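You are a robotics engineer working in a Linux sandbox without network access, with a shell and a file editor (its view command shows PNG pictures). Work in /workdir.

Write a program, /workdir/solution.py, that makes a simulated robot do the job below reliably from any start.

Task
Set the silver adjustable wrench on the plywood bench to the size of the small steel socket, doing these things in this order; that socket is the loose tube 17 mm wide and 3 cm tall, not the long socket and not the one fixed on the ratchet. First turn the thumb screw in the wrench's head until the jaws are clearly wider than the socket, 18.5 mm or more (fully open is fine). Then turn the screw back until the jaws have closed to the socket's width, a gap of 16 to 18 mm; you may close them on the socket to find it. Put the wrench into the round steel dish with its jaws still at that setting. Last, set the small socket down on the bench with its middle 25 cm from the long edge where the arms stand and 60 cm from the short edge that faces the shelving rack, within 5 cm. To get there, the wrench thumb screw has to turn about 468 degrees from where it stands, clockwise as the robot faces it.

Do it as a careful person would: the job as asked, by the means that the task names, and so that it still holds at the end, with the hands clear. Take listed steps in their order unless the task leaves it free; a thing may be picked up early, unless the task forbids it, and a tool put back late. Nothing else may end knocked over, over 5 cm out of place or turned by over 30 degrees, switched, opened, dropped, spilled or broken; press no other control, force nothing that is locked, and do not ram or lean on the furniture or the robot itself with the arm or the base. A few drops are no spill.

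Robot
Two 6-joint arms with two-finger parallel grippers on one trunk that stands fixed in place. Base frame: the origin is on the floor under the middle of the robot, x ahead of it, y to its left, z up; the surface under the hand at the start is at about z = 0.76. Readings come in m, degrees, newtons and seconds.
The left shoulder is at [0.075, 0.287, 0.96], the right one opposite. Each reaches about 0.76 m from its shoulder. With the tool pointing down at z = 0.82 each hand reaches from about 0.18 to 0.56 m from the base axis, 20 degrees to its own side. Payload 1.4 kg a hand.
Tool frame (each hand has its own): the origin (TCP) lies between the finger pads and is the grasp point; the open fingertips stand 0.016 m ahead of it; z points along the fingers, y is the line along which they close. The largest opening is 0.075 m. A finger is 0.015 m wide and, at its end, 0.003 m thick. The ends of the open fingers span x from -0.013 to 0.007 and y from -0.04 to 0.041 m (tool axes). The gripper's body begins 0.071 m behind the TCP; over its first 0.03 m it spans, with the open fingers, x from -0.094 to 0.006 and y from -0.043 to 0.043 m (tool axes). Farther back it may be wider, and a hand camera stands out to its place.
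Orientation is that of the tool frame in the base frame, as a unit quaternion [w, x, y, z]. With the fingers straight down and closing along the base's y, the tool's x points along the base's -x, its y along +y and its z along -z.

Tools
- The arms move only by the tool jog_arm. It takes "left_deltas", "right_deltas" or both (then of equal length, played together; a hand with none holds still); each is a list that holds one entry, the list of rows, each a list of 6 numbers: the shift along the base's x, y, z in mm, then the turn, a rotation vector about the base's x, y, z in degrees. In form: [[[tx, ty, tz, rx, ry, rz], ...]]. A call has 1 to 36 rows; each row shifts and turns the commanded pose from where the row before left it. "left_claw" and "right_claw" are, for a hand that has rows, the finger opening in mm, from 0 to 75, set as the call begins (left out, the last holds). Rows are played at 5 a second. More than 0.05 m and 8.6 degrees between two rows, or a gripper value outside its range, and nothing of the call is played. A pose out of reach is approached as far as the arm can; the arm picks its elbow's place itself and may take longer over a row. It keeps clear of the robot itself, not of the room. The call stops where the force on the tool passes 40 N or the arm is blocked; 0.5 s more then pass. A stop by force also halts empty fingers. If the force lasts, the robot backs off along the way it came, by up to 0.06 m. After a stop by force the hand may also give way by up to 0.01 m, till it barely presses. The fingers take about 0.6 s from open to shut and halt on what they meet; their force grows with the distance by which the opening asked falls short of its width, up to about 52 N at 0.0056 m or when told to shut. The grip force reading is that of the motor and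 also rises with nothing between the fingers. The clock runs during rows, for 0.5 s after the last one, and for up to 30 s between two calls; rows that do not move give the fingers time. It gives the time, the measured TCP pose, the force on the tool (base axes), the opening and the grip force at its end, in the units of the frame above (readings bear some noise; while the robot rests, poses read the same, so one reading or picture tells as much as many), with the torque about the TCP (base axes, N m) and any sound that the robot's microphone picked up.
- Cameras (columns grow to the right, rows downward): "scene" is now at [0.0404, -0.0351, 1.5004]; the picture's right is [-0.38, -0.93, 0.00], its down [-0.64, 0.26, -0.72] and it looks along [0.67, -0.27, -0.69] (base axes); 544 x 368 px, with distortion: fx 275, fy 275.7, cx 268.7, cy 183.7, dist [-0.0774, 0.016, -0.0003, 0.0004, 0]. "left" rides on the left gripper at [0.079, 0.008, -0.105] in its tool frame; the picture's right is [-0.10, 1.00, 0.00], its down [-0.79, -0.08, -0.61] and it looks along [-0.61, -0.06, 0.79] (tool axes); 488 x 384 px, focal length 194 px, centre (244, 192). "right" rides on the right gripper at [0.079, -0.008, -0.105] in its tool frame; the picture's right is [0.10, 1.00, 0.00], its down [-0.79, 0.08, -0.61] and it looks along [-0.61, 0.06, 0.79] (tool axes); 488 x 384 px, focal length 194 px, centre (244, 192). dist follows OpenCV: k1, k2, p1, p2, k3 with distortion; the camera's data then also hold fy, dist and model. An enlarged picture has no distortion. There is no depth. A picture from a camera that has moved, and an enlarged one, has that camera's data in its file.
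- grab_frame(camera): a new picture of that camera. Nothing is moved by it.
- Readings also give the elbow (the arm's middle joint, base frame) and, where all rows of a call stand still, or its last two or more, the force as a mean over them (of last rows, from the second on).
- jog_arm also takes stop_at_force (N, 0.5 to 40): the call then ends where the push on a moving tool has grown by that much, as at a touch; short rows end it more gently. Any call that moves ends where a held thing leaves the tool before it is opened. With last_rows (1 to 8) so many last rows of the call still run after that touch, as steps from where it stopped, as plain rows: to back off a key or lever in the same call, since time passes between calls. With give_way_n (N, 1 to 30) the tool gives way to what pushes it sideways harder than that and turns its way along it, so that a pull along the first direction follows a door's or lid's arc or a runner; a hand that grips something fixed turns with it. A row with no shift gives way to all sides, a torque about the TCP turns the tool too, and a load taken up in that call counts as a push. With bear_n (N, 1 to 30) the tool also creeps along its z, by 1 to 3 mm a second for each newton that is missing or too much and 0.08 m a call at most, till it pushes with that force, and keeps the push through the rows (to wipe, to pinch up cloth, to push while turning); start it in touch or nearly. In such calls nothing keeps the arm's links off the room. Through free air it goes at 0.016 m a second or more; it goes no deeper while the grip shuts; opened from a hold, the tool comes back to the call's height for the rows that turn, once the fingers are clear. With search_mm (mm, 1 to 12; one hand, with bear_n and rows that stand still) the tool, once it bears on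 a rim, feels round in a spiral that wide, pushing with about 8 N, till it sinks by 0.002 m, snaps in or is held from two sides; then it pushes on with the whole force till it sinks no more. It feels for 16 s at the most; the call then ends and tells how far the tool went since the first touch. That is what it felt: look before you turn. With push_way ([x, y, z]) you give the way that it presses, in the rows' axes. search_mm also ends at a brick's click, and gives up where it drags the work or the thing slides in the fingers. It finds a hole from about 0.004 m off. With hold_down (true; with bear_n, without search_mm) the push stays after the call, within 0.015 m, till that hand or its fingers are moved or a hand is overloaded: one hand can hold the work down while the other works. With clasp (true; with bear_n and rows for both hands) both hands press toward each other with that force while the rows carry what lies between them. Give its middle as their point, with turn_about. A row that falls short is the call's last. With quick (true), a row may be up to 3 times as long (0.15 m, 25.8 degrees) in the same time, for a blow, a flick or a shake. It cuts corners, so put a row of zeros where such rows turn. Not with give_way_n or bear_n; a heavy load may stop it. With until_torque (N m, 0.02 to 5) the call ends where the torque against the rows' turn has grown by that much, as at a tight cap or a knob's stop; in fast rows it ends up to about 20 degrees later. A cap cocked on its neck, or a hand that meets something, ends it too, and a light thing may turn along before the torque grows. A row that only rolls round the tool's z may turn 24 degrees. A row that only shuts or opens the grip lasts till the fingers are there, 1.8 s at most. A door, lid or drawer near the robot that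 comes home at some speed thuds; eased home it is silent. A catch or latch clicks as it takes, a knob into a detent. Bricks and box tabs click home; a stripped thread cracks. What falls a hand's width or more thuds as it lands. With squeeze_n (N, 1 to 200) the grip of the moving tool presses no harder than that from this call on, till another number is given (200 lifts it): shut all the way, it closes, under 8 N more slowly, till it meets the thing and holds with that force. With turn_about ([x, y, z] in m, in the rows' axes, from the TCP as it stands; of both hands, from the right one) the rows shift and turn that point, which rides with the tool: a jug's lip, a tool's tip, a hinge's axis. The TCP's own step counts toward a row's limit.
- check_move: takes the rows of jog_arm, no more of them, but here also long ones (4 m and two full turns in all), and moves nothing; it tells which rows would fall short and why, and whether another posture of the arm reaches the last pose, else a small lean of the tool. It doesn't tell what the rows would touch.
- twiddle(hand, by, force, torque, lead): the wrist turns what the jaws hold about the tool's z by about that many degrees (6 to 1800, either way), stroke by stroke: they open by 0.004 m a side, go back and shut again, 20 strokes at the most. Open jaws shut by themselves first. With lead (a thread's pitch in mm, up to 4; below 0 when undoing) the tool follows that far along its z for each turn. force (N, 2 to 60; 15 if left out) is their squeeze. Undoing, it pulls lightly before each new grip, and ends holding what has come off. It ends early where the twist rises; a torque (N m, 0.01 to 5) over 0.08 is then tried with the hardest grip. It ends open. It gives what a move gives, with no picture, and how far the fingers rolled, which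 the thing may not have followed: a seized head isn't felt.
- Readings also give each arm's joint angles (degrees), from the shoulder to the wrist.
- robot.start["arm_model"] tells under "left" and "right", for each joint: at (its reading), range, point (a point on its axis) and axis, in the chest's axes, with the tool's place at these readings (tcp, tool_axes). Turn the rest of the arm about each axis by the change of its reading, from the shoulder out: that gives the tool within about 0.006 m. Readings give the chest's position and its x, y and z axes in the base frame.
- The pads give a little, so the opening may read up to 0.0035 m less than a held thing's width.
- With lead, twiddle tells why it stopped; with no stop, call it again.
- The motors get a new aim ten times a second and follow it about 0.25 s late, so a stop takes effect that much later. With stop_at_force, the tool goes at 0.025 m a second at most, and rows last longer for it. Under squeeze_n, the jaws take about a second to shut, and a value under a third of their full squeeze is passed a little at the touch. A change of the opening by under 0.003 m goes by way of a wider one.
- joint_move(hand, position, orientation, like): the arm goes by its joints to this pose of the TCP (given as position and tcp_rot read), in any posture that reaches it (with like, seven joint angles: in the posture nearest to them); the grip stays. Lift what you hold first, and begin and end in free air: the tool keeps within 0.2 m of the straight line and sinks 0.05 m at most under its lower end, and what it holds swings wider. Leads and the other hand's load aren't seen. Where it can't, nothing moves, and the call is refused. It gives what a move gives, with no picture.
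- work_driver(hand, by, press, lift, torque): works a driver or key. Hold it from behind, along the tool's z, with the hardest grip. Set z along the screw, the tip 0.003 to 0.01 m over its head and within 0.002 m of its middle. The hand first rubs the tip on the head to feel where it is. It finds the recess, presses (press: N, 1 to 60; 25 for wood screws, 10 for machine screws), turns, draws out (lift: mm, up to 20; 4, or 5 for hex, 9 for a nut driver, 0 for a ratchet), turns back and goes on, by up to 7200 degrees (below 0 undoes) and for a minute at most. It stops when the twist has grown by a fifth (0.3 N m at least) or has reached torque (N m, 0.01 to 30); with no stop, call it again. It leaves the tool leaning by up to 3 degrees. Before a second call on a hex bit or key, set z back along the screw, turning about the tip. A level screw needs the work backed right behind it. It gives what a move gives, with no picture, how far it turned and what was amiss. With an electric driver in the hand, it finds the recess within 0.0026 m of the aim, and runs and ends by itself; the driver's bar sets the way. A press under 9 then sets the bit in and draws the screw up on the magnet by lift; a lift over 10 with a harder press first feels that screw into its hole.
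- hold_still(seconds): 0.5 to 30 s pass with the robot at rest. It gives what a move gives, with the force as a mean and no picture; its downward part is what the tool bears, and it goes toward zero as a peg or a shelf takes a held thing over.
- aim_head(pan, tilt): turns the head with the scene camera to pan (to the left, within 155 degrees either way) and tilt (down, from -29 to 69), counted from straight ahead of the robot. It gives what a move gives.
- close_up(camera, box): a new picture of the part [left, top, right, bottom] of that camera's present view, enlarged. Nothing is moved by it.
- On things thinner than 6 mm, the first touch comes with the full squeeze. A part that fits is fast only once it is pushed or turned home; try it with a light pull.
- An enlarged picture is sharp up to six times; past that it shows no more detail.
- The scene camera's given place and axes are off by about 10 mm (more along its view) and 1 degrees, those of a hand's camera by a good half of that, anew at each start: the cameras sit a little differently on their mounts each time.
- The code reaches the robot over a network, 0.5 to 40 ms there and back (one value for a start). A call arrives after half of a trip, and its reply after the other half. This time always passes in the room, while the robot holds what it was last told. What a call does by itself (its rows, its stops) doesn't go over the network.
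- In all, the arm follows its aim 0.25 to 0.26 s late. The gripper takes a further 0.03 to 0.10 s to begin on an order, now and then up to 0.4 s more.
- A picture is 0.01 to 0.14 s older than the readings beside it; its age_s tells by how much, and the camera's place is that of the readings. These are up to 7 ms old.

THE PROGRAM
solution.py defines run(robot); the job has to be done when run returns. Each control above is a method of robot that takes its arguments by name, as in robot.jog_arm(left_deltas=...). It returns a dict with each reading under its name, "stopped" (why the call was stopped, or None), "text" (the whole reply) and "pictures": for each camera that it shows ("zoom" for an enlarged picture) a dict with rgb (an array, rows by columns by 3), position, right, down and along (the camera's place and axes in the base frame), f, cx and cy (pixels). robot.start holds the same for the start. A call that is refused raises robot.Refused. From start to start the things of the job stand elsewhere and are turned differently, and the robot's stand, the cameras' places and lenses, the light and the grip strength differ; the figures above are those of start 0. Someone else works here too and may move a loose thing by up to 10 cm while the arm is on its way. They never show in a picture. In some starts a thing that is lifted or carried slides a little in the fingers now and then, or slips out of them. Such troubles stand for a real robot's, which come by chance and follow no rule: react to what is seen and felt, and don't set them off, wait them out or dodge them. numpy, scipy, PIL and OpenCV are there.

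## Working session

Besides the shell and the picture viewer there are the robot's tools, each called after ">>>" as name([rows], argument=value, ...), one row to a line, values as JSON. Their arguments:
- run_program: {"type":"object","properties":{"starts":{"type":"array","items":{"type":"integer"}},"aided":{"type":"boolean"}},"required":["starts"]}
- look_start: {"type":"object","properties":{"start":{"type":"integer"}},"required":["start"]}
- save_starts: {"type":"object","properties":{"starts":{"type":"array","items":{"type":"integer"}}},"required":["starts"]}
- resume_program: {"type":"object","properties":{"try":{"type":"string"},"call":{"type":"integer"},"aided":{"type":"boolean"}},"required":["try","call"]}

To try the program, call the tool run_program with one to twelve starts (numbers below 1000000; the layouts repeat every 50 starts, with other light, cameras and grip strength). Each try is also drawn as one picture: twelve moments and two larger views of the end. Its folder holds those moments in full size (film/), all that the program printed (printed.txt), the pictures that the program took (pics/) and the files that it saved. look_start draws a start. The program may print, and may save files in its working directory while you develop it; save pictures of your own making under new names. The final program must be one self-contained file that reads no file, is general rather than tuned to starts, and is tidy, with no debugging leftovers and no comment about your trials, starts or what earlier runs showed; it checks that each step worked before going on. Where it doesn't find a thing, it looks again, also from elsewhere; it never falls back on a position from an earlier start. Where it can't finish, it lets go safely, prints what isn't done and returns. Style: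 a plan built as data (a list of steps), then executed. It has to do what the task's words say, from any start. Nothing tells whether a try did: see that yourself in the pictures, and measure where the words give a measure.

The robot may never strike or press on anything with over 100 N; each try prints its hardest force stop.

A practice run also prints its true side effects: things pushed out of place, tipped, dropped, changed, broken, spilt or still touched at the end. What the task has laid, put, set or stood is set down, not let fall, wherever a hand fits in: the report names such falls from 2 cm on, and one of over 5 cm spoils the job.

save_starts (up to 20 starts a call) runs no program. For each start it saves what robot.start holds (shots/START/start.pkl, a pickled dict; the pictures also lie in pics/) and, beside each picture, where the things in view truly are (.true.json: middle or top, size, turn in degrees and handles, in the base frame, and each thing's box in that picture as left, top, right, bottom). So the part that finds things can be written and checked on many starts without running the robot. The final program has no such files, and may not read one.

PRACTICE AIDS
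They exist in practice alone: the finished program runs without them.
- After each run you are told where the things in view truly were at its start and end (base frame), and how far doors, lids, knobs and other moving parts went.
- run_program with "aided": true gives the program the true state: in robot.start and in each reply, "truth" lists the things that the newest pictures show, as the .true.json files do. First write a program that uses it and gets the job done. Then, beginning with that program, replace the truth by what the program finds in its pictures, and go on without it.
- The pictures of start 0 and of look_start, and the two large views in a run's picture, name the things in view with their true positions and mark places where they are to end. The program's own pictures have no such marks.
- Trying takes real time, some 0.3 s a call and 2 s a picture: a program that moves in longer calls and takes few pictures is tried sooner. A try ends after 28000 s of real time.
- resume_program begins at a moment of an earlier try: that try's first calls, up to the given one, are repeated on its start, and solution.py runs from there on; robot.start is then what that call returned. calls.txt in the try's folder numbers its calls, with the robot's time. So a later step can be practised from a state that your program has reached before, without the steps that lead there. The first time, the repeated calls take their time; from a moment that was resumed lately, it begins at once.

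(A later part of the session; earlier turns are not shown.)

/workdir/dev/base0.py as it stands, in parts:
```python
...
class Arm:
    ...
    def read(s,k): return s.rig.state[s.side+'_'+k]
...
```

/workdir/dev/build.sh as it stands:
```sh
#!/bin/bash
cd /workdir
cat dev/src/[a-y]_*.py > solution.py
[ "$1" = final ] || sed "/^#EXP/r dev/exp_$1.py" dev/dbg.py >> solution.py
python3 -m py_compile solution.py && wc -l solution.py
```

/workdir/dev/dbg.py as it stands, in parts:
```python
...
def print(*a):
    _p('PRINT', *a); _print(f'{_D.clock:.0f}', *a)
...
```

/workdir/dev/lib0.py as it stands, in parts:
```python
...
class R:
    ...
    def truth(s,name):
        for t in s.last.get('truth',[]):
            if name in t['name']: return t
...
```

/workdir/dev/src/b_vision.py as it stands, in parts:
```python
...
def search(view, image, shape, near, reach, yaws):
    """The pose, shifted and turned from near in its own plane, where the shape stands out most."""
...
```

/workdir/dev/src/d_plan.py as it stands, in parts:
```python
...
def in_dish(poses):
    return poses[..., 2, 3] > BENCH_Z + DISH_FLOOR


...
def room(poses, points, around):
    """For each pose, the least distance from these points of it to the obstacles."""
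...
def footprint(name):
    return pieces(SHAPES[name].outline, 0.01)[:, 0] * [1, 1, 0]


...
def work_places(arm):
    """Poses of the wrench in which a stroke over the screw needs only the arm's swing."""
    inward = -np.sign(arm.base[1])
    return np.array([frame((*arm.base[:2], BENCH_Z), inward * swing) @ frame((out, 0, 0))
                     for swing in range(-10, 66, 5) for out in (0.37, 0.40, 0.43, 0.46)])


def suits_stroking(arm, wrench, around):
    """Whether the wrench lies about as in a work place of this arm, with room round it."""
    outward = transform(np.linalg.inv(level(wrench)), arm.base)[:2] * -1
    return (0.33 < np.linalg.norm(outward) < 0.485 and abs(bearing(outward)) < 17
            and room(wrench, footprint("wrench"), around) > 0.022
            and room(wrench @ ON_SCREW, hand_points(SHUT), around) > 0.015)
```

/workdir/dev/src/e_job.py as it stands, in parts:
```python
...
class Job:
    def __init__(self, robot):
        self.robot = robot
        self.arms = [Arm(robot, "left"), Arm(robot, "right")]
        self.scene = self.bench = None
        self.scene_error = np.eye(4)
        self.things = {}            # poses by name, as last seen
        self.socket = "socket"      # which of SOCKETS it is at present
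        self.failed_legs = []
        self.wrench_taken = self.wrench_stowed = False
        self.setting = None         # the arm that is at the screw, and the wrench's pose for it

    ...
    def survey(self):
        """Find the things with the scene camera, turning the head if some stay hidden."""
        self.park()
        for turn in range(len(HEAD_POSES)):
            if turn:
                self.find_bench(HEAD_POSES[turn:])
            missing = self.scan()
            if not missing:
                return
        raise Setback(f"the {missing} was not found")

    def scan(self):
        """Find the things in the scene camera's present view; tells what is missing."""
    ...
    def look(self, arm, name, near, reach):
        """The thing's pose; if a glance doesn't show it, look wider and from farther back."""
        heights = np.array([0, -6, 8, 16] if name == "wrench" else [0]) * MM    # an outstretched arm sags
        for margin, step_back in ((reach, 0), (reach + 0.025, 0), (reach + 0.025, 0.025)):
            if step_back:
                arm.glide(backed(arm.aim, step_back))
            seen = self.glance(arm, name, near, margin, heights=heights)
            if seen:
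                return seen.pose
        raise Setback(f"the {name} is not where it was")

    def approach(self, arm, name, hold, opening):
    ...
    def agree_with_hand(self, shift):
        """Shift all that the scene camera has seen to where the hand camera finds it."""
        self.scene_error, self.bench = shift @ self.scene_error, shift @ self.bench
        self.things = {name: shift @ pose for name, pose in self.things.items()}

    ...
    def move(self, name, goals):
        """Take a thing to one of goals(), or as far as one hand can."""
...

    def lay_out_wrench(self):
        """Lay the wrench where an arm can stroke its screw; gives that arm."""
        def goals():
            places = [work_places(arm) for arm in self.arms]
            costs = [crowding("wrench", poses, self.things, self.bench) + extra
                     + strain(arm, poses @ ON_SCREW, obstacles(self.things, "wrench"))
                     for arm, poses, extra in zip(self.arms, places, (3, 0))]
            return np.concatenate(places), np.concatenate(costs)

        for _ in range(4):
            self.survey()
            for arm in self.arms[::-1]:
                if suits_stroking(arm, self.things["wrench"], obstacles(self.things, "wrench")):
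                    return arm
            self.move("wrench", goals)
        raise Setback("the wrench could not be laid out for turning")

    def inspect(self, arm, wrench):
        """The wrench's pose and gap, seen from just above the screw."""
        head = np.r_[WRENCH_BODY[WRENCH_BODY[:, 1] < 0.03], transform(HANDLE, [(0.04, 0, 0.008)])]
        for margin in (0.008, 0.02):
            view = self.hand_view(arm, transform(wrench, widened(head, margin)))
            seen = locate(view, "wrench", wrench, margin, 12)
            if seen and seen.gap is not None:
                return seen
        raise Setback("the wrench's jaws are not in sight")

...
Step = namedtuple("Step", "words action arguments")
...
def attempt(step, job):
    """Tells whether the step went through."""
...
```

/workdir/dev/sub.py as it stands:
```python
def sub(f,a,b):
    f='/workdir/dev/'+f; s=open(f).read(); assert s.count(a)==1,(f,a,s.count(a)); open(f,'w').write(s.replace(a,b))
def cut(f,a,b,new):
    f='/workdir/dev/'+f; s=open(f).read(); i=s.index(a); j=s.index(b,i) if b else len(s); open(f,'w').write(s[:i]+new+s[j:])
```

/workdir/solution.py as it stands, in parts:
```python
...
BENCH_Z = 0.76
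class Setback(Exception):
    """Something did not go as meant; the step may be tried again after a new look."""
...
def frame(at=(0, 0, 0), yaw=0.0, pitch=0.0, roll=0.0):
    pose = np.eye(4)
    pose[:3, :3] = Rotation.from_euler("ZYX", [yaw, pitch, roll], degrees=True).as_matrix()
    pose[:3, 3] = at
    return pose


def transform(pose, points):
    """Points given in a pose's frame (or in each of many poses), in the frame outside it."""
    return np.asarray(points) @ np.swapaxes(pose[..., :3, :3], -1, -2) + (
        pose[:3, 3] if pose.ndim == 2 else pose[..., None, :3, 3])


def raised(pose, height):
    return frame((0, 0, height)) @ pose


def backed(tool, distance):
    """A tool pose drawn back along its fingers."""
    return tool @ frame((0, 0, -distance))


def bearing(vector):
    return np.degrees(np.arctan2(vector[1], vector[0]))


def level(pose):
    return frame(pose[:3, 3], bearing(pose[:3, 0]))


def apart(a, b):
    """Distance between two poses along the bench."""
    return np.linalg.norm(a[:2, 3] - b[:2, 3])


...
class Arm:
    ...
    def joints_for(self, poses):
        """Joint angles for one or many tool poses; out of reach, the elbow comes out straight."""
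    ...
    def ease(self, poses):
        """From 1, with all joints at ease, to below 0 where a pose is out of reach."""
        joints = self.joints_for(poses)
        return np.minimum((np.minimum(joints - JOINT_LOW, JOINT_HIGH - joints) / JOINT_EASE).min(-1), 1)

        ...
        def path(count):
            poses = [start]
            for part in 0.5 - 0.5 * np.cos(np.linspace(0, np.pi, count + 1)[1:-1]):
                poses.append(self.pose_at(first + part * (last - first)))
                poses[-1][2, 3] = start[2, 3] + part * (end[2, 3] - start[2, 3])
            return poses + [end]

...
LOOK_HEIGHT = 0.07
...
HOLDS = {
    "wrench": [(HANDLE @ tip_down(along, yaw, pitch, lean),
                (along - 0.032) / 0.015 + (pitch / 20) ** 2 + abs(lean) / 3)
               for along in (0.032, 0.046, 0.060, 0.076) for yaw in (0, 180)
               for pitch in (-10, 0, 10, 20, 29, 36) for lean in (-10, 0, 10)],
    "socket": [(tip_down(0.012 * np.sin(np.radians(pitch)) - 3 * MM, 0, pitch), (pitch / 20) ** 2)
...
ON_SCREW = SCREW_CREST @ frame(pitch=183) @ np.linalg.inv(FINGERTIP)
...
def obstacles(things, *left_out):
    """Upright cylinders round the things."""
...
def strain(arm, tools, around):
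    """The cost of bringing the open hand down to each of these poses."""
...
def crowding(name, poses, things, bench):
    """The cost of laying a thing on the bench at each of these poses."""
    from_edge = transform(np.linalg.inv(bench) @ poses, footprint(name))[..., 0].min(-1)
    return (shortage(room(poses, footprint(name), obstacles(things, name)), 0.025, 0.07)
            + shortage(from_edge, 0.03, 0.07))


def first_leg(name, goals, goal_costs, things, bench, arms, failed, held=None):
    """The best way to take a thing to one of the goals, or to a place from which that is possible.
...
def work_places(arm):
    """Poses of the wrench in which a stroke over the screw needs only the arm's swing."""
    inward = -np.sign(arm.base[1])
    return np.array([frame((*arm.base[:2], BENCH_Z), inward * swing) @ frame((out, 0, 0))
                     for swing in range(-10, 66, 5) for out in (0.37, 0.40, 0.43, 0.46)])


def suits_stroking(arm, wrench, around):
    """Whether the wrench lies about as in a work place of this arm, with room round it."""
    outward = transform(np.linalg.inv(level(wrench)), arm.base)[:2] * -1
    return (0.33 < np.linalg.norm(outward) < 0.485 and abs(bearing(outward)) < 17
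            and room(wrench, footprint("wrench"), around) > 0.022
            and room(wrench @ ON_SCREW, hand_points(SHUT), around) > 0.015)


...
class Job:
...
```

View /workdir/runs/027_start504/film.png

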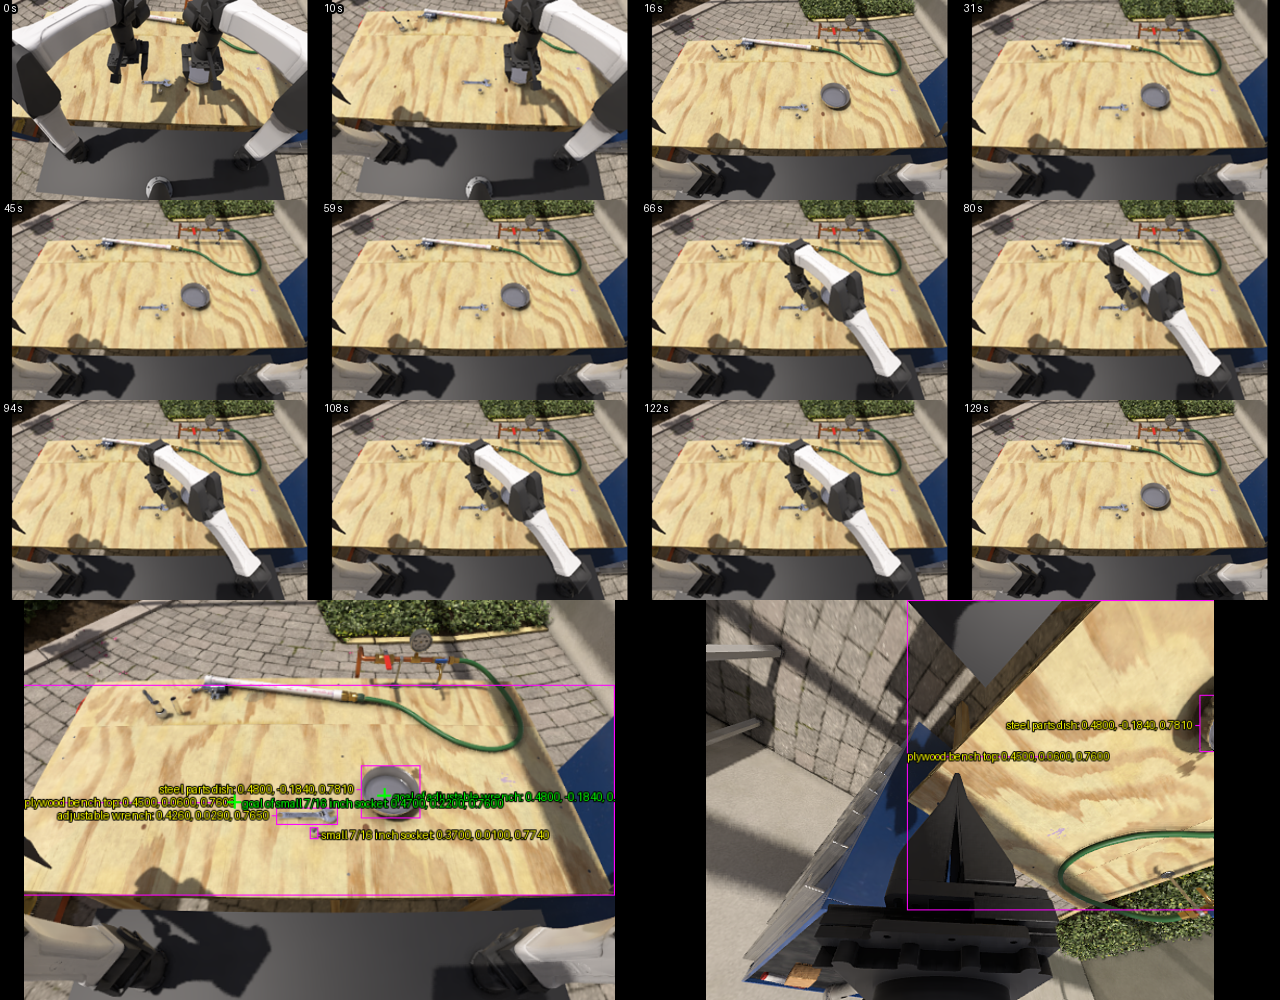

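```bash
cd /workdir; cat runs/027_start504/calls.txt | cut -c1-220 | head -40; ls runs/027_start504/pics | head -50; cat dev/dbg.py
```

```text
1 0.7 s jog_arm
2 2.4 s jog_arm
3 2.5 s close_up
4 3.4 s jog_arm
5 5.1 s jog_arm
6 5.1 s close_up
7 6.0 s jog_arm
8 10.3 s jog_arm
9 11.0 s jog_arm
10 15.1 s jog_arm
11 16.2 s aim_head
12 16.2 s grab_frame
13 16.3 s close_up
14 23.2 s jog_arm
15 23.2 s close_up
16 24.6 s jog_arm
17 30.5 s jog_arm
18 30.6 s close_up
19 30.6 s close_up
20 37.4 s jog_arm
21 37.4 s close_up
22 38.7 s jog_arm
23 44.6 s jog_arm
24 44.6 s close_up
25 44.7 s close_up
26 51.7 s jog_arm
27 51.7 s close_up
28 53.0 s jog_arm
29 58.9 s jog_arm
30 58.9 s close_up
31 59.0 s close_up
32 65.7 s jog_arm
33 65.7 s close_up
34 67.0 s jog_arm
35 72.9 s jog_arm
36 72.9 s close_up
37 72.9 s close_up
38 79.8 s jog_arm
39 79.8 s close_up
40 81.1 s jog_arm
000_left.json
000_left.png
000_right.json
000_right.png
000_scene.json
000_scene.png
003_zoom.json
003_zoom.png
007_zoom.json
007_zoom.png
015_scene.json
015_scene.png
016_zoom.json
016_zoom.png
019_zoom.json
019_zoom.png
023_zoom.json
023_zoom.png
024_zoom.json
024_zoom.png
027_zoom.json
027_zoom.png
031_zoom.json
031_zoom.png
032_zoom.json
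032_zoom.png
035_zoom.json
035_zoom.png
039_zoom.json
039_zoom.png
040_zoom.json
040_zoom.png
043_zoom.json
043_zoom.png
047_zoom.json
047_zoom.png
048_zoom.json
048_zoom.png
051_zoom.json
051_zoom.png
055_zoom.json
055_zoom.png
056_zoom.json
056_zoom.png
059_zoom.json
059_zoom.png
063_zoom.json
063_zoom.png
064_zoom.json
064_zoom.png


# ================= development logging (not part of the final program)
import pickle, traceback
np.set_printoptions(precision=1, suppress=True, linewidth=200)
class _D: last = None; truth = {}; shots = []; clock = 0; raw = []; keep = True; vary = False
class _Robot:
    def __init__(s, r):
        s._r = r; s.start = dict(r.start); s.Refused = r.Refused; s.n = 0
        s._take(r.start)
    def _take(s, o):
        for t in o.get('truth') or []: _D.truth[t['name']] = t
        _D.clock = o.get('clock', _D.clock)
    def __getattr__(s, k):
        f = getattr(s._r, k)
        def g(**a):
            o = f(**a); s._take(o); s.n += 1; _D.n = s.n
            if k == 'jog_arm':
                ex = [l for l in o['text'].split('\n') if l and not l.startswith(('clock', 'left_', 'right_', 'chest', 'head', 'left joints', 'right joints'))]
                ex = [l for l in ex if not l.startswith(('stops so', 'stopped in'))]
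                if o['stopped'] or ex or max(np.linalg.norm(o[q + '_contact_force']) for q in ('left', 'right')) > 22: _p('>>', o['stopped'], ex, o['left_contact_force'], o['right_contact_force'], o['left_joint angles'], o['right_joint angles'])
            return o
        return g
_LOG = []
def _p(*a): _LOG.append(' '.join([f'{_D.clock:6.1f} #{getattr(_D, "n", 0)}'] + [str(x) for x in a]))
_print = print
def print(*a):
    _p('PRINT', *a); _print(f'{_D.clock:.0f}', *a)
def _true(name):
    t = _D.truth.get({'wrench': 'adjustable wrench', 'dish': 'steel parts dish', 'socket': 'small 7/16 inch socket', 'fallen socket': 'small 7/16 inch socket'}[name])
    if t is None: return None
    if name == 'wrench': return frame([*t['centre'][:2], BENCH_Z], t['yaw']) @ frame((0.039, 0.001, 0), 115)
    return frame([*t['centre'][:2], BENCH_Z])
def _tgap():
    t = _D.truth.get('wrench thumb screw')
    return float('nan') if t is None else t['now'] * 3.4 / 360
_vi = View.__init__
def _vinit(s, picture, correction=np.eye(4)):
    _vi(s, picture, correction); s.rgb = picture['rgb']; s.pic = picture
View.__init__ = _vinit
_fo = fit_outline
def fit_outline(view, image, outline, *a):
    f = _fo(view, image, outline, *a)
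    if _D.last is None or f.on_edge.sum() > _D.last[0].on_edge.sum(): _D.last = (f, outline(f.values).mean(1))
    return f
def _shot(view, label):
    im = np.ascontiguousarray(view.rgb[..., ::-1]).copy()
    if _D.last:
        f, P = _D.last
        for u, g, s in zip(view.project(P), f.on_edge, f.seen):
            if abs(u).max() < 3000: cv2.circle(im, tuple(int(k) for k in np.round(u * 8)), 6, (0, 200, 0) if g else (0, 0, 255) if s else (255, 0, 0), -1, cv2.LINE_AA, 3)
    cv2.putText(im, f'{_D.clock:.0f} {label}', (5, 20), 0, 0.6, (0, 0, 255), 2)
    _D.shots.append((label, cv2.imencode('.jpg', im, [1, 88])[1]))
_lo = locate
def locate(view, name, near, reach, *a, **k):
    _D.last = None
    r = _lo(view, name, near, reach, *a, **k); t = _true(name); f = _D.last and _D.last[0]
    who = sys._getframe(1).f_code.co_name.replace('find', 'scan').replace('glance', sys._getframe(2).f_code.co_name)
    q = f'{f.seen.mean():.2f} {share(f):.2f}' if f else '-'
    if r is None:
        if who != 'look_round': _p(who, name, 'NOT FOUND', q)
    else:
        d = '' if t is None else f'err {(r.pose[:3,3]-t[:3,3])*1000}' + (f' yaw {(bearing(r.pose[:3,0])-bearing(t[:3,0])+180)%360-180:.1f}' if name == 'wrench' else '')
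        _p(who, name, q, r.pose[:3, 3] * 1000, d, (f'gap {r.gap*1000:.2f} true {_tgap():.2f}' if r.gap else ''))
    if r is not None and who == 'straddle': _p('   straddle off', (np.linalg.inv(near) @ r.pose)[:3, 3] * 1000)
    if r is not None or who != 'look_round': _shot(view, f'{who} {name} {q}' + ('' if r else ' NO'))
    if (who in ('look', 'inspect', 'look_round', 'straddle') or name == 'fallen socket') and (r is None or _D.keep): _D.raw.append((who, name, view.pic, view.camera, view.clear.astype(np.uint8), near, reach, _tgap()))
    return r
import sys
_sf = Arm.sight_fingers
def _sfw(s, *a):
    r = _sf(s, *a); _p('fingers', s.side, r, (np.linalg.inv(s.stated_mount) @ s.mount)[:3, 3] * 1000); return r
Arm.sight_fingers = _sfw
_fl = first_leg
def first_leg(name, *a):
    l = _fl(name, *a); A = a[2][name] @ l.take; B = l.end @ l.hold
    _p('leg', name, l.arm.side, A[:3, 3] * 1000, f'p{np.degrees(np.arcsin(-A[2,0])):.0f} y{bearing(-A[:3,0]):.0f} ->', B[:3, 3] * 1000, f'p{np.degrees(np.arcsin(-B[2,0])):.0f} y{bearing(-B[:3,0]):.0f}', f'lean {np.degrees(np.arcsin(A[2,1])):.0f} along {(np.linalg.inv(HANDLE) @ l.hold @ FINGERTIP)[0,3]*1000:.0f}' if name == 'wrench' else ''); return l
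_gl = Arm.glide
def _glw(s, *t, **k):
    _gl(s, *t, **k); who = sys._getframe(1).f_code.co_name
    if getattr(_D, 'crest', None) is not None:
        _D.trace.append((who, over_crest(s.aim, _D.crest) * 1000, over_crest(s.pose, _D.crest) * 1000, _tgap() * 360 / 3.4, s.reading[s.side + '_contact_force'][2]))
    elif who == 'touch_down': _D.td.append(f'{(s.aim[2,3]-BENCH_Z)*1000:.1f}>{(s.pose[2,3]-BENCH_Z)*1000:.1f}')
Arm.glide = _glw
_td = Arm.touch_down
def _tdw(s):
    _D.td = [f'{(s.aim[2,3]-BENCH_Z)*1000:.1f}>{(s.pose[2,3]-BENCH_Z)*1000:.1f}']
    try: _td(s)
    finally: _p('touch', ' '.join(_D.td), s.reading[s.side + '_contact_force'])
Arm.touch_down = _tdw
_se = Arm.set_fingers
def _sew(s, o):
    _se(s, o); _p('fingers to', o, s.opening, 'at', s.pose[:3, 3] * 1000, 'aim', (s.aim[:3, 3] - s.pose[:3, 3]) * 1000)
Arm.set_fingers = _sew
_st = Job.stroke
_D.rec = []; _rng = np.random.default_rng()
def _stw(s, arm, wrench, way):
    global PRESS
    if _D.vary: PRESS = _rng.choice([7.5, 9, 11, 13]) * MM
    _D.crest = wrench; _D.trace = []; a0 = _tgap() * 360 / 3.4; h = over_crest(arm.pose, wrench) * 1000
    try: return _st(s, arm, wrench, way)
    finally:
        _D.crest = None; T = _D.trace; i = [t[0] for t in T].index('stroke') if any(t[0] == 'stroke' for t in T) else 0
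        if T:
            _D.rec.append(dict(side=arm.side, way=way, press=PRESS, hover=h, T=T, i=i, a0=a0))
            _p('  stroke', way, f'p{PRESS*1000:.0f} hover', h, i, 'land', T[i][2], f'Fz {T[i][4]:.1f} y', np.array([way * t[2][1] for t in T[i + 1:]]), 'turn', np.array([-way * (t[3] - a0) for t in T[i:]]).round())
Job.stroke = _stw
_fs = Job.feel_for_screw
def _fsw(s):
    m = [a.mount.copy() for a in s.arms]; r = _fs(s); _p('feel', r[0].side, (r[0].mount - m[s.arms.index(r[0])])[:3, 3] * 1000); return r
Job.feel_for_screw = _fsw
_sd = Job.set_down
def _sdw(s, name, leg):
    _sd(s, name, leg)
    if leg.end[2, 3] > BENCH_Z + DISH_FLOOR:
        view, tool = leg.arm.view(transform(s.things['dish'], circle(0.1, 0.03))); view.hide_hand(tool, leg.arm.opening)
        _D.last = None; _shot(view, 'indish'); _D.raw.append(('indish', name, view.pic, view.camera, view.clear.astype(np.uint8), leg.end, 0, _tgap()))
Job.set_down = _sdw
_cd = Arm.come_down
def _cdw(s, target):
    _cd(s, target); _p('   down miss', (s.pose[:3, 3] - target[:3, 3]) * 1000, 'lag', s.lag * 1000, s.reading[s.side + '_contact_force'])
Arm.come_down = _cdw
_dd = detail_in_dish
def detail_in_dish(view, dish):
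    r = _dd(view, dish); _p('detail', f'{r:.4f}'); _D.raw.append(('detail', 'dish', view.pic, view.camera, view.clear.astype(np.uint8), dish, 0, _D.truth.get('adjustable wrench', {}).get('centre'))); return r
_sv = Job.survey
def _svw(s):
    _sv(s)
    if not s.wrench_taken and not getattr(_D, 'once', 0): _D.once = 1; detail_in_dish(s.enlarge(s.things['dish'], 0.1), s.things['dish'])
Job.survey = _svw
_ps = Job.place_socket
def _psw(s, a, b):
    _ps(s, a, b); t = _D.truth.get('plywood bench top'); k = _true('socket')
    if t and k is not None:
        B = frame(t['top'], t['yaw'] + 90) @ frame((-0.23, 0.76, 0))
        _p('placed judged', (np.linalg.inv(s.bench) @ s.things[s.socket])[:2, 3] * 1000 - [250, -600], 'true', (np.linalg.inv(B) @ k)[:2, 3] * 1000 - [250, -600])
PLAN = [q._replace(action=_psw) if q.action is _ps else q for q in PLAN]
#EXP
_run = run
def run(robot):
    try: _run(_Robot(robot))
    except Exception: print(traceback.format_exc())
    finally:
        _p('end', {k: {a: b for a, b in v.items() if a in ('centre', 'tilt', 'now', 'foot_top_z')} for k, v in _D.truth.items() if 'wrench' in k or 'dish' in k or 'small' in k})
        pickle.dump(_D.rec, open('rec.pkl', 'wb'))
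        open('log.txt', 'w').write('\n'.join(_LOG) + '\n')
        pickle.dump((_D.shots, _D.raw), open('shots.pkl', 'wb'))
```

```bash
cd /workdir; ls shots | head -60 | tr '\n' ' '; cat > dev/t20.py <<'E'
import sys,pickle,json,numpy as np
sys.path.insert(0,'/workdir')
from solution import *
np.set_printoptions(precision=2,suppress=True,linewidth=200)
class R: pass
r=R(); r.start=pickle.load(open('shots/4/start.pkl','rb'))
job=Job(r)
job.things={'dish':frame((0.48,-0.184,BENCH_Z)),'wrench':frame((0.426,0.029,BENCH_Z),-92)@frame((0.039,0.001,0),115),'socket':frame((0.37,0.01,BENCH_Z))}
job.bench=frame((0.45,0.06,0.76))@frame((-0.23,0.76,0))
for a in job.arms:
    w=job.things['wrench']
    print(a.side,a.base,suits_stroking(a,w,obstacles(job.things,'wrench')),a.joints_for(w@ON_SCREW),a.ease(w@ON_SCREW), transform(np.linalg.inv(level(w)), a.base)[:2] * -1)
    holds,hc=(np.array(c) for c in zip(*HOLDS['wrench']))
    c=strain(a,w@holds,obstacles(job.things,'wrench'))+hc
    for i in np.argsort(c)[:12]:
        if np.isfinite(c[i]): print('  ',i,c[i].round(2),a.ease(w@holds[i]).round(2),a.joints_for(w@holds[i]))
def goals():
    self=job
    places = [work_places(arm) for arm in self.arms]
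    costs = [crowding("wrench", poses, self.things, self.bench) + extra
             + strain(arm, poses @ ON_SCREW, obstacles(self.things, "wrench"))
             for arm, poses, extra in zip(self.arms, places, (3, 0))]
    return np.concatenate(places), np.concatenate(costs)
failed=[]
for k in range(8):
    l=first_leg('wrench',*goals(),job.things,job.bench,job.arms,failed); failed.append(l)
    A=job.things['wrench']@l.take
    print(l.arm.side,A[:3,3],l.arm.joints_for(A),l.arm.ease(A).round(2),l.end[:3,3])
E
python dev/t20.py; cat runs/027_start504/pics/019_zoom.json | head -40
```

```text
0 1 10 11 12 122 13 14 15 150 151 153 159 16 161 166 17 171 180 19 193 199 2 20 21 22 23 24 25 26 27 28 29 3 30 31 32 33 34 35 36 37 38 39 4 40 41 42 43 44 45 46 47 48 49 5 6 68 7 8 left [0.06 0.3  0.96] False [-34.75  65.5   48.71  67.4   -2.54 -57.72] 0.7141587621671671 [ 0.22 -0.43]
   25 0.79 1.0 [-38.43  51.33  76.57  45.98  -7.93  52.15]
   22 0.94 1.0 [-41.46  58.7   63.76  57.54   0.    49.54]
   58 1.47 1.0 [-40.18  56.38  68.25  55.37   0.    50.82]
   28 1.54 1.0 [-35.09  45.98  86.85  35.64 -16.45  54.24]
   61 1.72 1.0 [-37.03  49.56  79.92  44.6   -8.07  53.55]
   64 2.37 1.0 [-33.57  44.57  89.43  34.91 -16.75  55.8 ]
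   94 2.4 1.0 [-38.85  54.28  72.31  53.41   0.    52.15]
   97 2.46 1.0 [-35.58  47.91  83.01  43.37  -8.22  55.01]
   31 2.96 1.0 [-31.9   42.69  94.57  26.85 -24.58  55.62]
   100 2.97 1.0 [-32.    43.26  91.82  34.3  -17.05  57.41]
   133 3.21 1.0 [-33.86  46.17  86.25  42.12  -8.39  56.74]
   130 3.29 1.0 [-37.26  52.08  76.52  51.4    0.    53.74]
right [ 0.06 -0.3   0.96] True [36.83 72.42 34.99 75.51  0.72 13.81] 0.0903218529188805 [0.45 0.12]
   7 2.54 1.0 [ 42.44  58.19  63.47  51.43   7.24 -46.12]
   10 2.98 1.0 [ 39.56  51.05  77.45  38.18  15.06 -47.67]
   43 3.03 1.0 [ 43.6   60.9   58.2   53.84   7.1  -44.96]
   79 3.47 0.87 [ 44.72  64.01  52.13  56.67   6.96 -43.85]
   46 4.23 1.0 [ 40.83  53.04  73.68  39.63  14.76 -46.39]
   82 4.34 1.0 [ 42.05  55.21  69.56  41.28  14.47 -45.17]
   118 4.44 1.0 [ 43.39  57.93  64.33  43.45  14.15 -43.83]
   11 5.27 1.0 [ 37.14  59.71  60.54  54.64  21.7  -49.12]
   115 5.79 0.48 [ 45.94  68.35  43.56  60.74   6.81 -42.63]
   39 6.25 1.0 [ 48.74  62.3   56.95  54.25  -7.62 -40.69]
   3 6.31 1.0 [ 47.69  59.2   63.01  51.15  -7.5  -41.74]
   49 6.32 1.0 [ 38.16  48.23  84.54  27.93  22.08 -47.04]
left [0.42 0.03 0.78] [-38.43  51.33  76.57  45.98  -7.93  52.15] 1.0 [ 0.32 -0.04  0.76]
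right [0.42 0.02 0.78] [ 42.44  58.19  63.47  51.43   7.24 -46.12] 1.0 [ 0.48 -0.37  0.76]
left [0.42 0.03 0.78] [-31.9   42.69  94.57  26.85 -24.58  55.62] 1.0 [ 0.32 -0.04  0.76]
left [0.42 0.05 0.78] [-41.74  62.48  58.62  65.46   7.56  48.83] 1.0 [ 0.32 -0.04  0.76]
left [0.42 0.03 0.78] [-38.43  51.33  76.57  45.98  -7.93  52.15] 1.0 [ 0.32 -0.04  0.76]
right [0.42 0.02 0.78] [ 42.44  58.19  63.47  51.43   7.24 -46.12] 1.0 [ 0.48 -0.37  0.76]
left [0.42 0.03 0.78] [-31.9   42.69  94.57  26.85 -24.58  55.62] 1.0 [ 0.32 -0.04  0.76]
left [0.42 0.05 0.78] [-41.74  62.48  58.62  65.46   7.56  48.83] 1.0 [ 0.32 -0.04  0.76]
{"position": [0.3587, -0.052, 0.9672], "right": [-0.4962, 0.8681, 0.0089], "down": [0.71, 0.3999, 0.5796], "along": [0.4996, 0.2939, -0.8148], "f": 501.0, "cx": 177.0, "cy": 353.1, "age_s": 0.032}
```

```bash
cd /workdir; cp -r dev/src dev/src_027; cat dev/sub.py; cat > dev/t21.py <<'E'
import sys,pickle,json,numpy as np
sys.path.insert(0,'/workdir')
from solution import *
np.set_printoptions(precision=2,suppress=True,linewidth=200)
class R: pass
r=R(); r.start=pickle.load(open('shots/4/start.pkl','rb'))
job=Job(r)
a=job.arms[1]
for out in np.arange(0.32,0.48,0.01):
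    row=[]
    for yaw in (-17,0,17):
        w=frame((*a.base[:2],BENCH_Z),30)@frame((out,0,0),yaw)
        row+= [a.ease(w@ON_SCREW).round(2), a.joints_for(w@ON_SCREW)[2].round(0), a.ease(backed(w@ON_SCREW,LOOK_HEIGHT)).round(2)]
    w=frame((*a.base[:2],BENCH_Z),30)@frame((out,0,0))
    print(round(out,2),np.array(row), strain(a,(w@ON_SCREW)[None],[]))
E
python dev/t21.py; grep -h "feel\b" -B6 runs/02[456]_*/log.txt | grep -E "inspect|feel" | head -10; cat shots/4/pics/000_scene.true.json | head -c 1500
```

```text
def sub(f,a,b):
    f='/workdir/dev/'+f; s=open(f).read(); assert s.count(a)==1,(f,a,s.count(a)); open(f,'w').write(s.replace(a,b))
def cut(f,a,b,new):
    f='/workdir/dev/'+f; s=open(f).read(); i=s.index(a); j=s.index(b,i) if b else len(s); open(f,'w').write(s[:i]+new+s[j:])
0.32 [  1. 105.   1.   1. 104.   1.   1. 105.   1.] [0.]
0.33 [  1. 102.   1.   1. 101.   1.   1. 102.   1.] [0.]
0.34 [ 1. 98.  1.  1. 98.  1.  1. 98.  1.] [0.]
0.35 [ 1. 95.  1.  1. 94.  1.  1. 95.  1.] [0.]
0.36 [ 1. 92.  1.  1. 91.  1.  1. 92.  1.] [0.]
0.37 [ 1. 88.  1.  1. 87.  1.  1. 88.  1.] [0.]
0.38 [ 1. 84.  1.  1. 84.  1.  1. 84.  1.] [0.]
0.39 [ 1. 81.  1.  1. 80.  1.  1. 81.  1.] [0.]
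0.4 [ 1. 77.  1.  1. 76.  1.  1. 77.  1.] [0.]
0.41 [ 1. 72.  1.  1. 71.  1.  1. 72.  1.] [0.]
0.42 [ 1. 67.  1.  1. 66.  1.  1. 67.  1.] [0.]
0.43 [ 1.   62.    0.85  1.   61.    0.77  1.   62.    0.85] [0.2]
0.44 [ 1.   57.    0.52  1.   55.    0.43  1.   57.    0.52] [1.32]
0.45 [ 0.78 50.    0.08  0.71 49.   -0.06  0.78 50.    0.08] [inf]
0.46 [ 0.43 42.   -0.91  0.33 40.   -0.91  0.43 42.   -0.91] [inf]
0.47 [-0.07 31.   -0.88 -0.24 28.   -0.89 -0.07 31.   -0.88] [inf]
  87.3 #71 inspect wrench 0.62 0.99 [418.5 -38.9 760.3] err [-4.5  8.8  0.3] yaw -0.7 gap 15.52 true 15.65
  87.3 #71 feel right [-0.9  0.   1.2]
  91.4 #77 inspect wrench 0.60 0.99 [418.3 -34.1 760.5] err [-4.8  9.5  0.5] yaw -0.9 gap 15.41 true 15.65
  91.4 #77 feel right [-0.9  0.1  1.5]
  87.1 #71 inspect wrench 0.61 1.00 [411.7 -31.2 760.3] err [-5.7  8.6  0.3] yaw -0.1 gap 15.40 true 15.65
  87.1 #71 feel right [-1.1  0.1  1.6]
  89.4 #75 inspect wrench 0.61 1.00 [418.7 -37.5 761.4] err [-6.4  8.2  1.4] yaw -0.6 gap 15.51 true 15.64
  89.4 #75 feel right [-1.7  0.1  2.6]
  86.8 #71 inspect wrench 0.59 0.99 [409.8 -60.  761. ] err [-3.3  1.6  1. ] yaw -1.9 gap 15.54 true 15.65
  86.8 #71 feel right [ 0.2 -0.  -0.3]
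{"time_s": 0.0, "things": [{"name": "adjustable wrench", "centre": [0.426, 0.029, 0.765], "size": [0.152, 0.041, 0.011], "yaw": -92.0, "tilt": 1, "foot_top_z": [0.757, 0.772], "box": [201, 168, 243, 185]}, {"name": "steel parts dish", "centre": [0.48, -0.184, 0.781], "size": [0.15, 0.146, 0.042], "yaw": 29.0, "tilt": 0, "foot_top_z": [0.76, 0.802], "box": [254, 129, 295, 162]}, {"name": "small 7/16 inch socket", "centre": [0.37, 0.01, 0.774], "size": [0.017, 0.017, 0.028], "yaw": -84.0, "tilt": 0, "foot_top_z": [0.76, 0.788], "box": [227, 183, 233, 191]}, {"name": "plywood bench top", "top": [0.45, 0.06, 0.76], "size": [1.44, 0.42], "yaw": -90.0, "box": [-7, 51, 386, 312]}, {"name": "wrench sliding jaw", "centre": [0.435, -0.028, 0.766], "moves": "slides", "axis": [0.92, 0.39, 0.0], "now": 0.0157, "shut_open": [0.0, 0.022]}]}
```

```bash
cd /workdir; cat > dev/e1.py <<'E'
from sub import *
sub('src/d_plan.py','for out in (0.37, 0.40, 0.43, 0.46)])','for out in (0.37, 0.40, 0.43)])')
sub('src/d_plan.py','0.33 < np.linalg.norm(outward) < 0.485 and','0.33 < np.linalg.norm(outward) < 0.455 and')
sub('src/e_job.py','''        self.failed_legs = []
''','''        self.failed_legs = []
        self.work_begun = []        # where the wrench lay each time that work on its screw began
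''')
cut('src/e_job.py','    def lay_out_wrench(self):','    def inspect(','''    def lay_out_wrench(self):
        """Lay the wrench where an arm can stroke its screw, and hasn't failed twice; gives that arm."""
        def failures(pose, within):
            return sum(apart(pose, place) < within for place in self.work_begun)

        def goals():
            places = [work_places(arm) for arm in self.arms]
            costs = [crowding("wrench", poses, self.things, self.bench) + extra
                     + strain(arm, poses @ ON_SCREW, obstacles(self.things, "wrench"))
                     + [10 * failures(pose, 0.06) for pose in poses]
                     for arm, poses, extra in zip(self.arms, places, (3, 0))]
            return np.concatenate(places), np.concatenate(costs)

        for _ in range(4):
            self.survey()
            wrench, around = self.things["wrench"], obstacles(self.things, "wrench")
            for arm in self.arms[::-1]:
                if suits_stroking(arm, wrench, around) and failures(wrench, 0.03) < 2:
                    self.work_begun.append(wrench)
                    return arm
            self.move("wrench", goals)
        raise Setback("the wrench could not be laid out for turning")

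''')
E
cd dev; python e1.py; cd ..; bash dev/build.sh final
cat > dev/t22.py <<'E'
# planning-only Monte Carlo: perception biases and a worker's push
import sys,pickle,json,numpy as np,collections
sys.path.insert(0,'/workdir')
import solution as S
from solution import *
from multiprocessing import Pool
class R:
    class Refused(Exception): pass
def layout(n):
    T={t['name']:t for t in json.load(open(f'shots/{n}/pics/000_scene.true.json'))['things']}
    for c in ('left','right'):
        for t in json.load(open(f'shots/{n}/pics/000_{c}.true.json'))['things']: T.setdefault(t['name'],t)
    w=T['adjustable wrench']; b=T['plywood bench top']
    return {'wrench':frame([*w['centre'][:2],BENCH_Z],w['yaw'])@frame((0.039,0.001,0),115),'dish':frame([*T['steel parts dish']['centre'][:2],BENCH_Z]),'socket':frame([*T['small 7/16 inch socket']['centre'][:2],BENCH_Z])}, frame(b['top'],b['yaw']+90)@frame((-0.23,0.76,0))
class J(Job):
    def setup(s,truth,bench,rng,push):
        s.truth=truth; s.tb=bench; s.rng=rng; s.push=push; s.n=0; s.log=[]; s.moves=0
        s.bias={a:np.r_[rng.normal(0,0.008,2),0] for a in s.arms}; s.sb=np.r_[rng.normal(0,0.008,2),0]; s.stowed=False
    def park(s,but=None): pass
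    def let_go(s): s.setting=None
    def survey(s):
        s.things={k:frame(s.sb+np.r_[s.rng.normal(0,0.002,2),0])@v for k,v in s.truth.items()}; s.bench=frame(s.sb)@s.tb; s.wrench_stowed=s.stowed
    def shove(s):
        for _ in range(200):
            k=s.rng.choice([k for k in s.truth if not(s.stowed and k=='wrench')]); a=s.rng.uniform(0,6.28); d=frame(s.rng.uniform(0.03,0.1)*np.array([np.cos(a),np.sin(a),0]))
            p=d@s.truth[k]
            if room(p,footprint(k),obstacles(s.truth,k,*(['wrench'] if s.stowed and k=='dish' else [])))>0.01 and transform(np.linalg.inv(s.tb)@p,footprint(k))[:,0].min()>0.01 and (k!='dish' or all(apart(p,q)>0.08 for kk,q in s.truth.items() if kk!='dish' and not(s.stowed and kk=='wrench'))):
                s.truth[k]=p
                if k=='dish' and s.stowed: s.truth['wrench']=d@s.truth['wrench']
                s.log.append(f'shove {k} {p[:2,3].round(3)}'); return
    def approach(s,arm,name,hold,opening):
        s.n+=1
        if s.n==s.push: s.shove()
        seen=frame(s.bias[arm])@s.truth[name]
        if apart(seen,s.things[name])>0.055: raise Setback('not where it was')
        s.sb=s.sb+(seen-s.things[name])[:3,3]*[1,1,0]; s.agree_with_hand(frame((seen-s.things[name])[:3,3]*[1,1,0]))
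        for p in (backed(seen@hold,0.028 if name=='wrench' else 0.04),raised(seen@hold,0.015)):
            if arm.ease(p)<0: raise Setback(f'{arm.side} reach {name}')
        return seen
    def pick(s,name,leg): s.approach(leg.arm,name,leg.take,0)
    def carry(s,name,leg): pass
    def look_round(s,arm,name,hold):
        for k in ('dish','socket'):
            if k!=name: s.things[k]=frame(s.bias[arm])@s.truth[k]
        return [k for k in ('dish','socket') if k!=name]
    def set_down(s,name,leg):
        if leg.arm.ease(raised(leg.end@leg.hold,0.02))<0: raise Setback('put reach')
        s.moves+=1; s.truth[name]=frame(-s.bias[leg.arm]+np.r_[s.rng.normal(0,0.004,2),0])@leg.end@frame(yaw=s.rng.normal(0,3))
        if name=='wrench': s.stowed=bool(in_dish(leg.end))
    def set_jaws(s):
        arm=s.lay_out_wrench(); s.approach(arm,'wrench',ON_SCREW,0)
def one(a):
    n,seed=a; rng=np.random.default_rng(seed*100+n); r=R(); r.start=pickle.load(open(f'shots/{n}/start.pkl','rb'))
    try: t,b=layout(n)
    except KeyError: return n,seed,'skip',[],0
    j=J(r); j.setup(t,b,rng,0 if seed%2==0 else rng.integers(1,5)); S.print=lambda m:j.log.append(m[24:])
    for st in (Step('jaws',J.set_jaws,()),Step('stow',J.stow_wrench,()),Step('place',J.place_socket,(0.25,0.6))):
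        for _ in range(8):
            if attempt(st,j): break
        else: return n,seed,'FAIL',j.log+[str({k:(v[:2,3].round(3).tolist(),round(bearing(v[:3,0]))) for k,v in j.truth.items()})],j.moves
    return n,seed,'ok',j.log,j.moves
if __name__=='__main__':
    with Pool() as P: out=P.map(one,[(n,s) for n in range(50) for s in range(int(sys.argv[1]),int(sys.argv[2]))],1)
    for par in (0,1): print(par,collections.Counter(o[2] for o in out if o[1]%2==par),collections.Counter(o[4] for o in out if o[1]%2==par))
    print('skipped',sorted({o[0] for o in out if o[2]=='skip'}))
    for o in out:
        if o[2]=='FAIL' or len(o[3])>3: print(o[:3],o[4],list(collections.Counter(o[3]).items()))
E
nproc; export OMP_NUM_THREADS=1 OPENBLAS_NUM_THREADS=1; time python dev/t22.py 0 2
```

```text
1167 solution.py
2multiprocessing.pool.RemoteTraceback: 
"""
Traceback (most recent call last):
  File "/workdir/dev/t22.py", line 53, in one
    n,seed=a; rng=np.random.default_rng(seed*100+n); r=R(); r.start=pickle.load(open(f'shots/{n}/start.pkl','rb'))
                                                                                ~~~~^^^^^^^^^^^^^^^^^^^^^^^^^^^^^
FileNotFoundError: [Errno 2] No such file or directory: 'shots/18/start.pkl'
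"""

The above exception was the direct cause of the following exception:

Traceback (most recent call last):
  File "/workdir/dev/t22.py", line 63, in <module>
    with Pool() as P: out=P.map(one,[(n,s) for n in range(50) for s in range(int(sys.argv[1]),int(sys.argv[2]))],1)
                          ~~~~~^^^^^^^^^^^^^^^^^^^^^^^^^^^^^^^^^^^^^^^^^^^^^^^^^^^^^^^^^^^^^^^^^^^^^^^^^^^^^^^^^^^^
FileNotFoundError: [Errno 2] No such file or directory: 'shots/18/start.pkl'

real	2m53.366s
user	5m20.245s
sys	0m6.199s
```

```bash
cd /workdir; for n in $(seq 0 49); do [ -f shots/$n/start.pkl ] || echo missing $n; done; sed -i 's/for n in range(50) for s/for n in [{18:68,9:159}.get(k,k) for k in range(50)] for s/' dev/t22.py; ls shots/159 shots/68; export OMP_NUM_THREADS=1 OPENBLAS_NUM_THREADS=1; time python dev/t22.py 0 2
```

```text
missing 18
shots/159:
pics
start.pkl

shots/68:
pics
start.pkl
0 Counter({'ok': 50}) Counter({3: 38, 4: 6, 2: 6})
1 Counter({'ok': 50}) Counter({3: 35, 4: 9, 2: 5, 5: 1})
skipped []
(10, 1, 'ok') 4 [('shove wrench [ 0.475 -0.157]', 1), ('place: not where it was', 5)]
real	2m49.342s
user	5m12.039s
sys	0m6.560s
```

```bash
cd /workdir; cat > dev/t23.py <<'E'
import glob,re,numpy as np
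out=[]
for f in sorted(glob.glob('runs/0[12]*/log.txt')):
    L=open(f).read().split('\n'); scan={}; tot=np.zeros(2); pend=False; row=[]
    for l in L:
        m=re.search(r'#\d+ (scan|look) (wrench|socket) [\d.]+ [\d.]+ \[([^\]]*)\]',l)
        if not m: continue
        p=np.array(m[3].split(),float)[:2]
        if m[1]=='scan': scan[m[2]]=p; pend=True
        elif pend and m[2] in scan:
            d=p-scan[m[2]]; tot+=d; pend=False; row.append((round(np.linalg.norm(d)),round(np.linalg.norm(tot))))
    if row: out.append((f[5:-8],row))
d=np.array([x for _,r in out for x in r]); print(len(out),len(d),np.percentile(d,[50,90,97,99,100],axis=0))
for n,r in out:
    if np.max(r)>27: print(n,r)
E
python dev/t23.py
```

```text
106 405 [[ 7.   14.  ]
 [25.   30.  ]
 [36.   38.  ]
 [41.92 41.96]
 [50.   46.  ]]
013_start150 [(21, 21), (15, 27), (11, 27), (12, 27), (13, 31), (1, 32)]
013_start153 [(14, 14), (29, 16), (2, 16), (0, 16), (0, 16), (1, 15)]
016_start150 [(22, 22), (0, 22), (11, 26), (3, 24), (4, 29), (13, 22)]
016_start151 [(24, 24), (13, 26), (7, 31), (21, 10), (23, 32)]
017_start153 [(13, 13), (24, 13), (3, 15), (49, 40), (30, 13)]
017_start193 [(24, 24), (6, 19), (5, 22), (20, 32)]
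018_start155 [(42, 42), (7, 39), (13, 36), (7, 42), (3, 40)]
018_start202 [(23, 23), (29, 14), (2, 12), (12, 14)]
018_start205 [(38, 38)]
018_start255 [(30, 30)]
019_start155 [(40, 40), (22, 24), (2, 23), (0, 23), (1, 22), (26, 46), (25, 25), (5, 21)]
019_start205 [(24, 24), (7, 19), (1, 19), (30, 14), (6, 18), (42, 29), (7, 33), (20, 17)]
019_start210 [(17, 17), (5, 14), (2, 13), (50, 37), (9, 29), (17, 14)]
019_start255 [(26, 26), (21, 5), (5, 3), (37, 40), (5, 43), (20, 34)]
021_start55 [(36, 36), (4, 38)]
021_start84 [(28, 28)]
022_start55 [(32, 32), (3, 33)]
022_start96 [(31, 31)]
023_start52 [(33, 33)]
024_start155 [(19, 19), (22, 17), (4, 20), (38, 33), (6, 38)]
024_start205 [(23, 23), (34, 13), (5, 18), (42, 28), (7, 32)]
024_start255 [(28, 28), (23, 5), (4, 3), (40, 43), (7, 41)]
024_start305 [(11, 11), (24, 16), (5, 17), (38, 21)]
024_start346 [(0, 0), (9, 9), (4, 12), (28, 19)]
024_start355 [(17, 17), (25, 8), (3, 9), (39, 30), (7, 30)]
025_start428 [(30, 30), (22, 8), (2, 9), (25, 33)]
025_start430 [(33, 33), (12, 36), (6, 38), (19, 31)]
025_start434 [(32, 32), (20, 12), (1, 13), (17, 31)]
026_start436 [(36, 36), (14, 24), (4, 27), (30, 39)]
026_start438 [(19, 19), (26, 10), (6, 14), (28, 24)]
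```

```bash
cd /workdir; cat > dev/e2.py <<'E'
from sub import *
sub('src/e_job.py','''            if turn:
                self.find_bench''','''            if turn or self.scene is None:
                self.find_bench''')
sub('src/e_job.py','''                return seen.pose
        raise Setback(f"the {name} is not where it was")''','''                return seen.pose
        self.scene = None       # the scene camera may be at fault, so the next survey trues it anew
        raise Setback(f"the {name} is not where it was")''')
E
cd dev; python e2.py; cd ..; bash dev/build.sh final; grep -h "placed judged" runs/02[3-6]*/log.txt | wc -l; grep -E "placed|scan socket|look socket|leg socket" runs/026_start436/log.txt; ls runs/026_start436/pics | grep scene; cat runs/026_start436/pics/*_scene.json; ls dev/*.py
```

```text
1168 solution.py
32
  15.8 #16 scan socket 1.00 1.00 [ 287.3 -143.5  760. ] err [-20.7  -3.5   0. ] 
  61.9 #52 scan socket 1.00 1.00 [ 312.7 -169.3  760. ] err [  4.7 -29.3   0. ] 
 228.3 #205 scan socket 1.00 1.00 [ 306.7 -156.7  760. ] err [ -1.3 -16.7   0. ] 
 276.7 #240 scan socket 1.00 1.00 [ 311.1 -155.5  760. ] err [  3.1 -15.5   0. ] 
 276.7 #242 scan socket 1.00 1.00 [ 311.1 -155.6  760. ] err [  3.1 -15.6   0. ] 
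 276.7 #242 leg socket left [ 312.4 -150.4  777.1] p20 y-105 -> [504.5 190.3 777.1] p20 y0 
 285.6 #245 look socket 1.00 0.81 [ 296.7 -181.7  759.8] err [-11.3 -41.7  -0.2] 
 287.9 #248 look socket 1.00 0.83 [ 292.4 -178.1  760.2] err [-15.6 -38.1   0.2] 
 303.9 #268 leg socket left [ 291.4 -181.7  777.1] p20 y-0 -> [490.2 164.2 777.1] p20 y0 
 327.3 #287 scan socket 1.00 1.00 [485.  142.8 760. ] err [ -8.  -26.2   0. ] 
 327.3 #287 placed judged [-10.6 -21.4] true [-27.  -1.]
000_scene.json
000_scene.png
015_scene.json
015_scene.png
{"position": [0.0168, 0.0015, 1.4671], "right": [0.0235, -0.9997, 0.0], "down": [-0.9256, -0.0217, -0.3778], "along": [0.3777, 0.0089, -0.9259], "f": 251.3, "cx": 268.7, "cy": 183.7, "fy": 251.9, "dist": [-0.0774, 0.016, -0.0003, 0.0004, 0], "model": "radial", "age_s": 0.132}{"position": [0.0308, -0.0001, 1.479], "right": [-0.0013, -1.0, 0.0], "down": [-0.8491, 0.0011, -0.5282], "along": [0.5282, -0.0007, -0.8491], "f": 251.3, "cx": 268.7, "cy": 183.7, "fy": 251.9, "dist": [-0.0774, 0.016, -0.0003, 0.0004, 0], "model": "radial", "age_s": 0.111}dev/an1.py
dev/an2.py
dev/an3.py
dev/an4.py
dev/base0.py
dev/data.py
dev/dbg.py
dev/e1.py
dev/e2.py
dev/exp1.py
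dev/exp_drop.py
dev/exp_dropw.py
dev/fb.py
dev/fb2.py
dev/kin.py
dev/l.py
dev/lib.py
dev/lib0.py
dev/mont.py
dev/plot.py
dev/raw.py
dev/s1.py
dev/s2.py
dev/sh.py
dev/sub.py
dev/sum.py
dev/t1.py
dev/t10.py
dev/t11.py
dev/t12.py
dev/t2.py
dev/t20.py
dev/t21.py
dev/t22.py
dev/t23.py
dev/t3.py
dev/t4.py
dev/t5.py
dev/t6.py
dev/t7.py
dev/t8.py
dev/t9.py
dev/tab.py
dev/truths.py
dev/v0.py
dev/vis1.py
dev/vis2.py
dev/vis3.py
dev/w1.py
dev/w2.py
```

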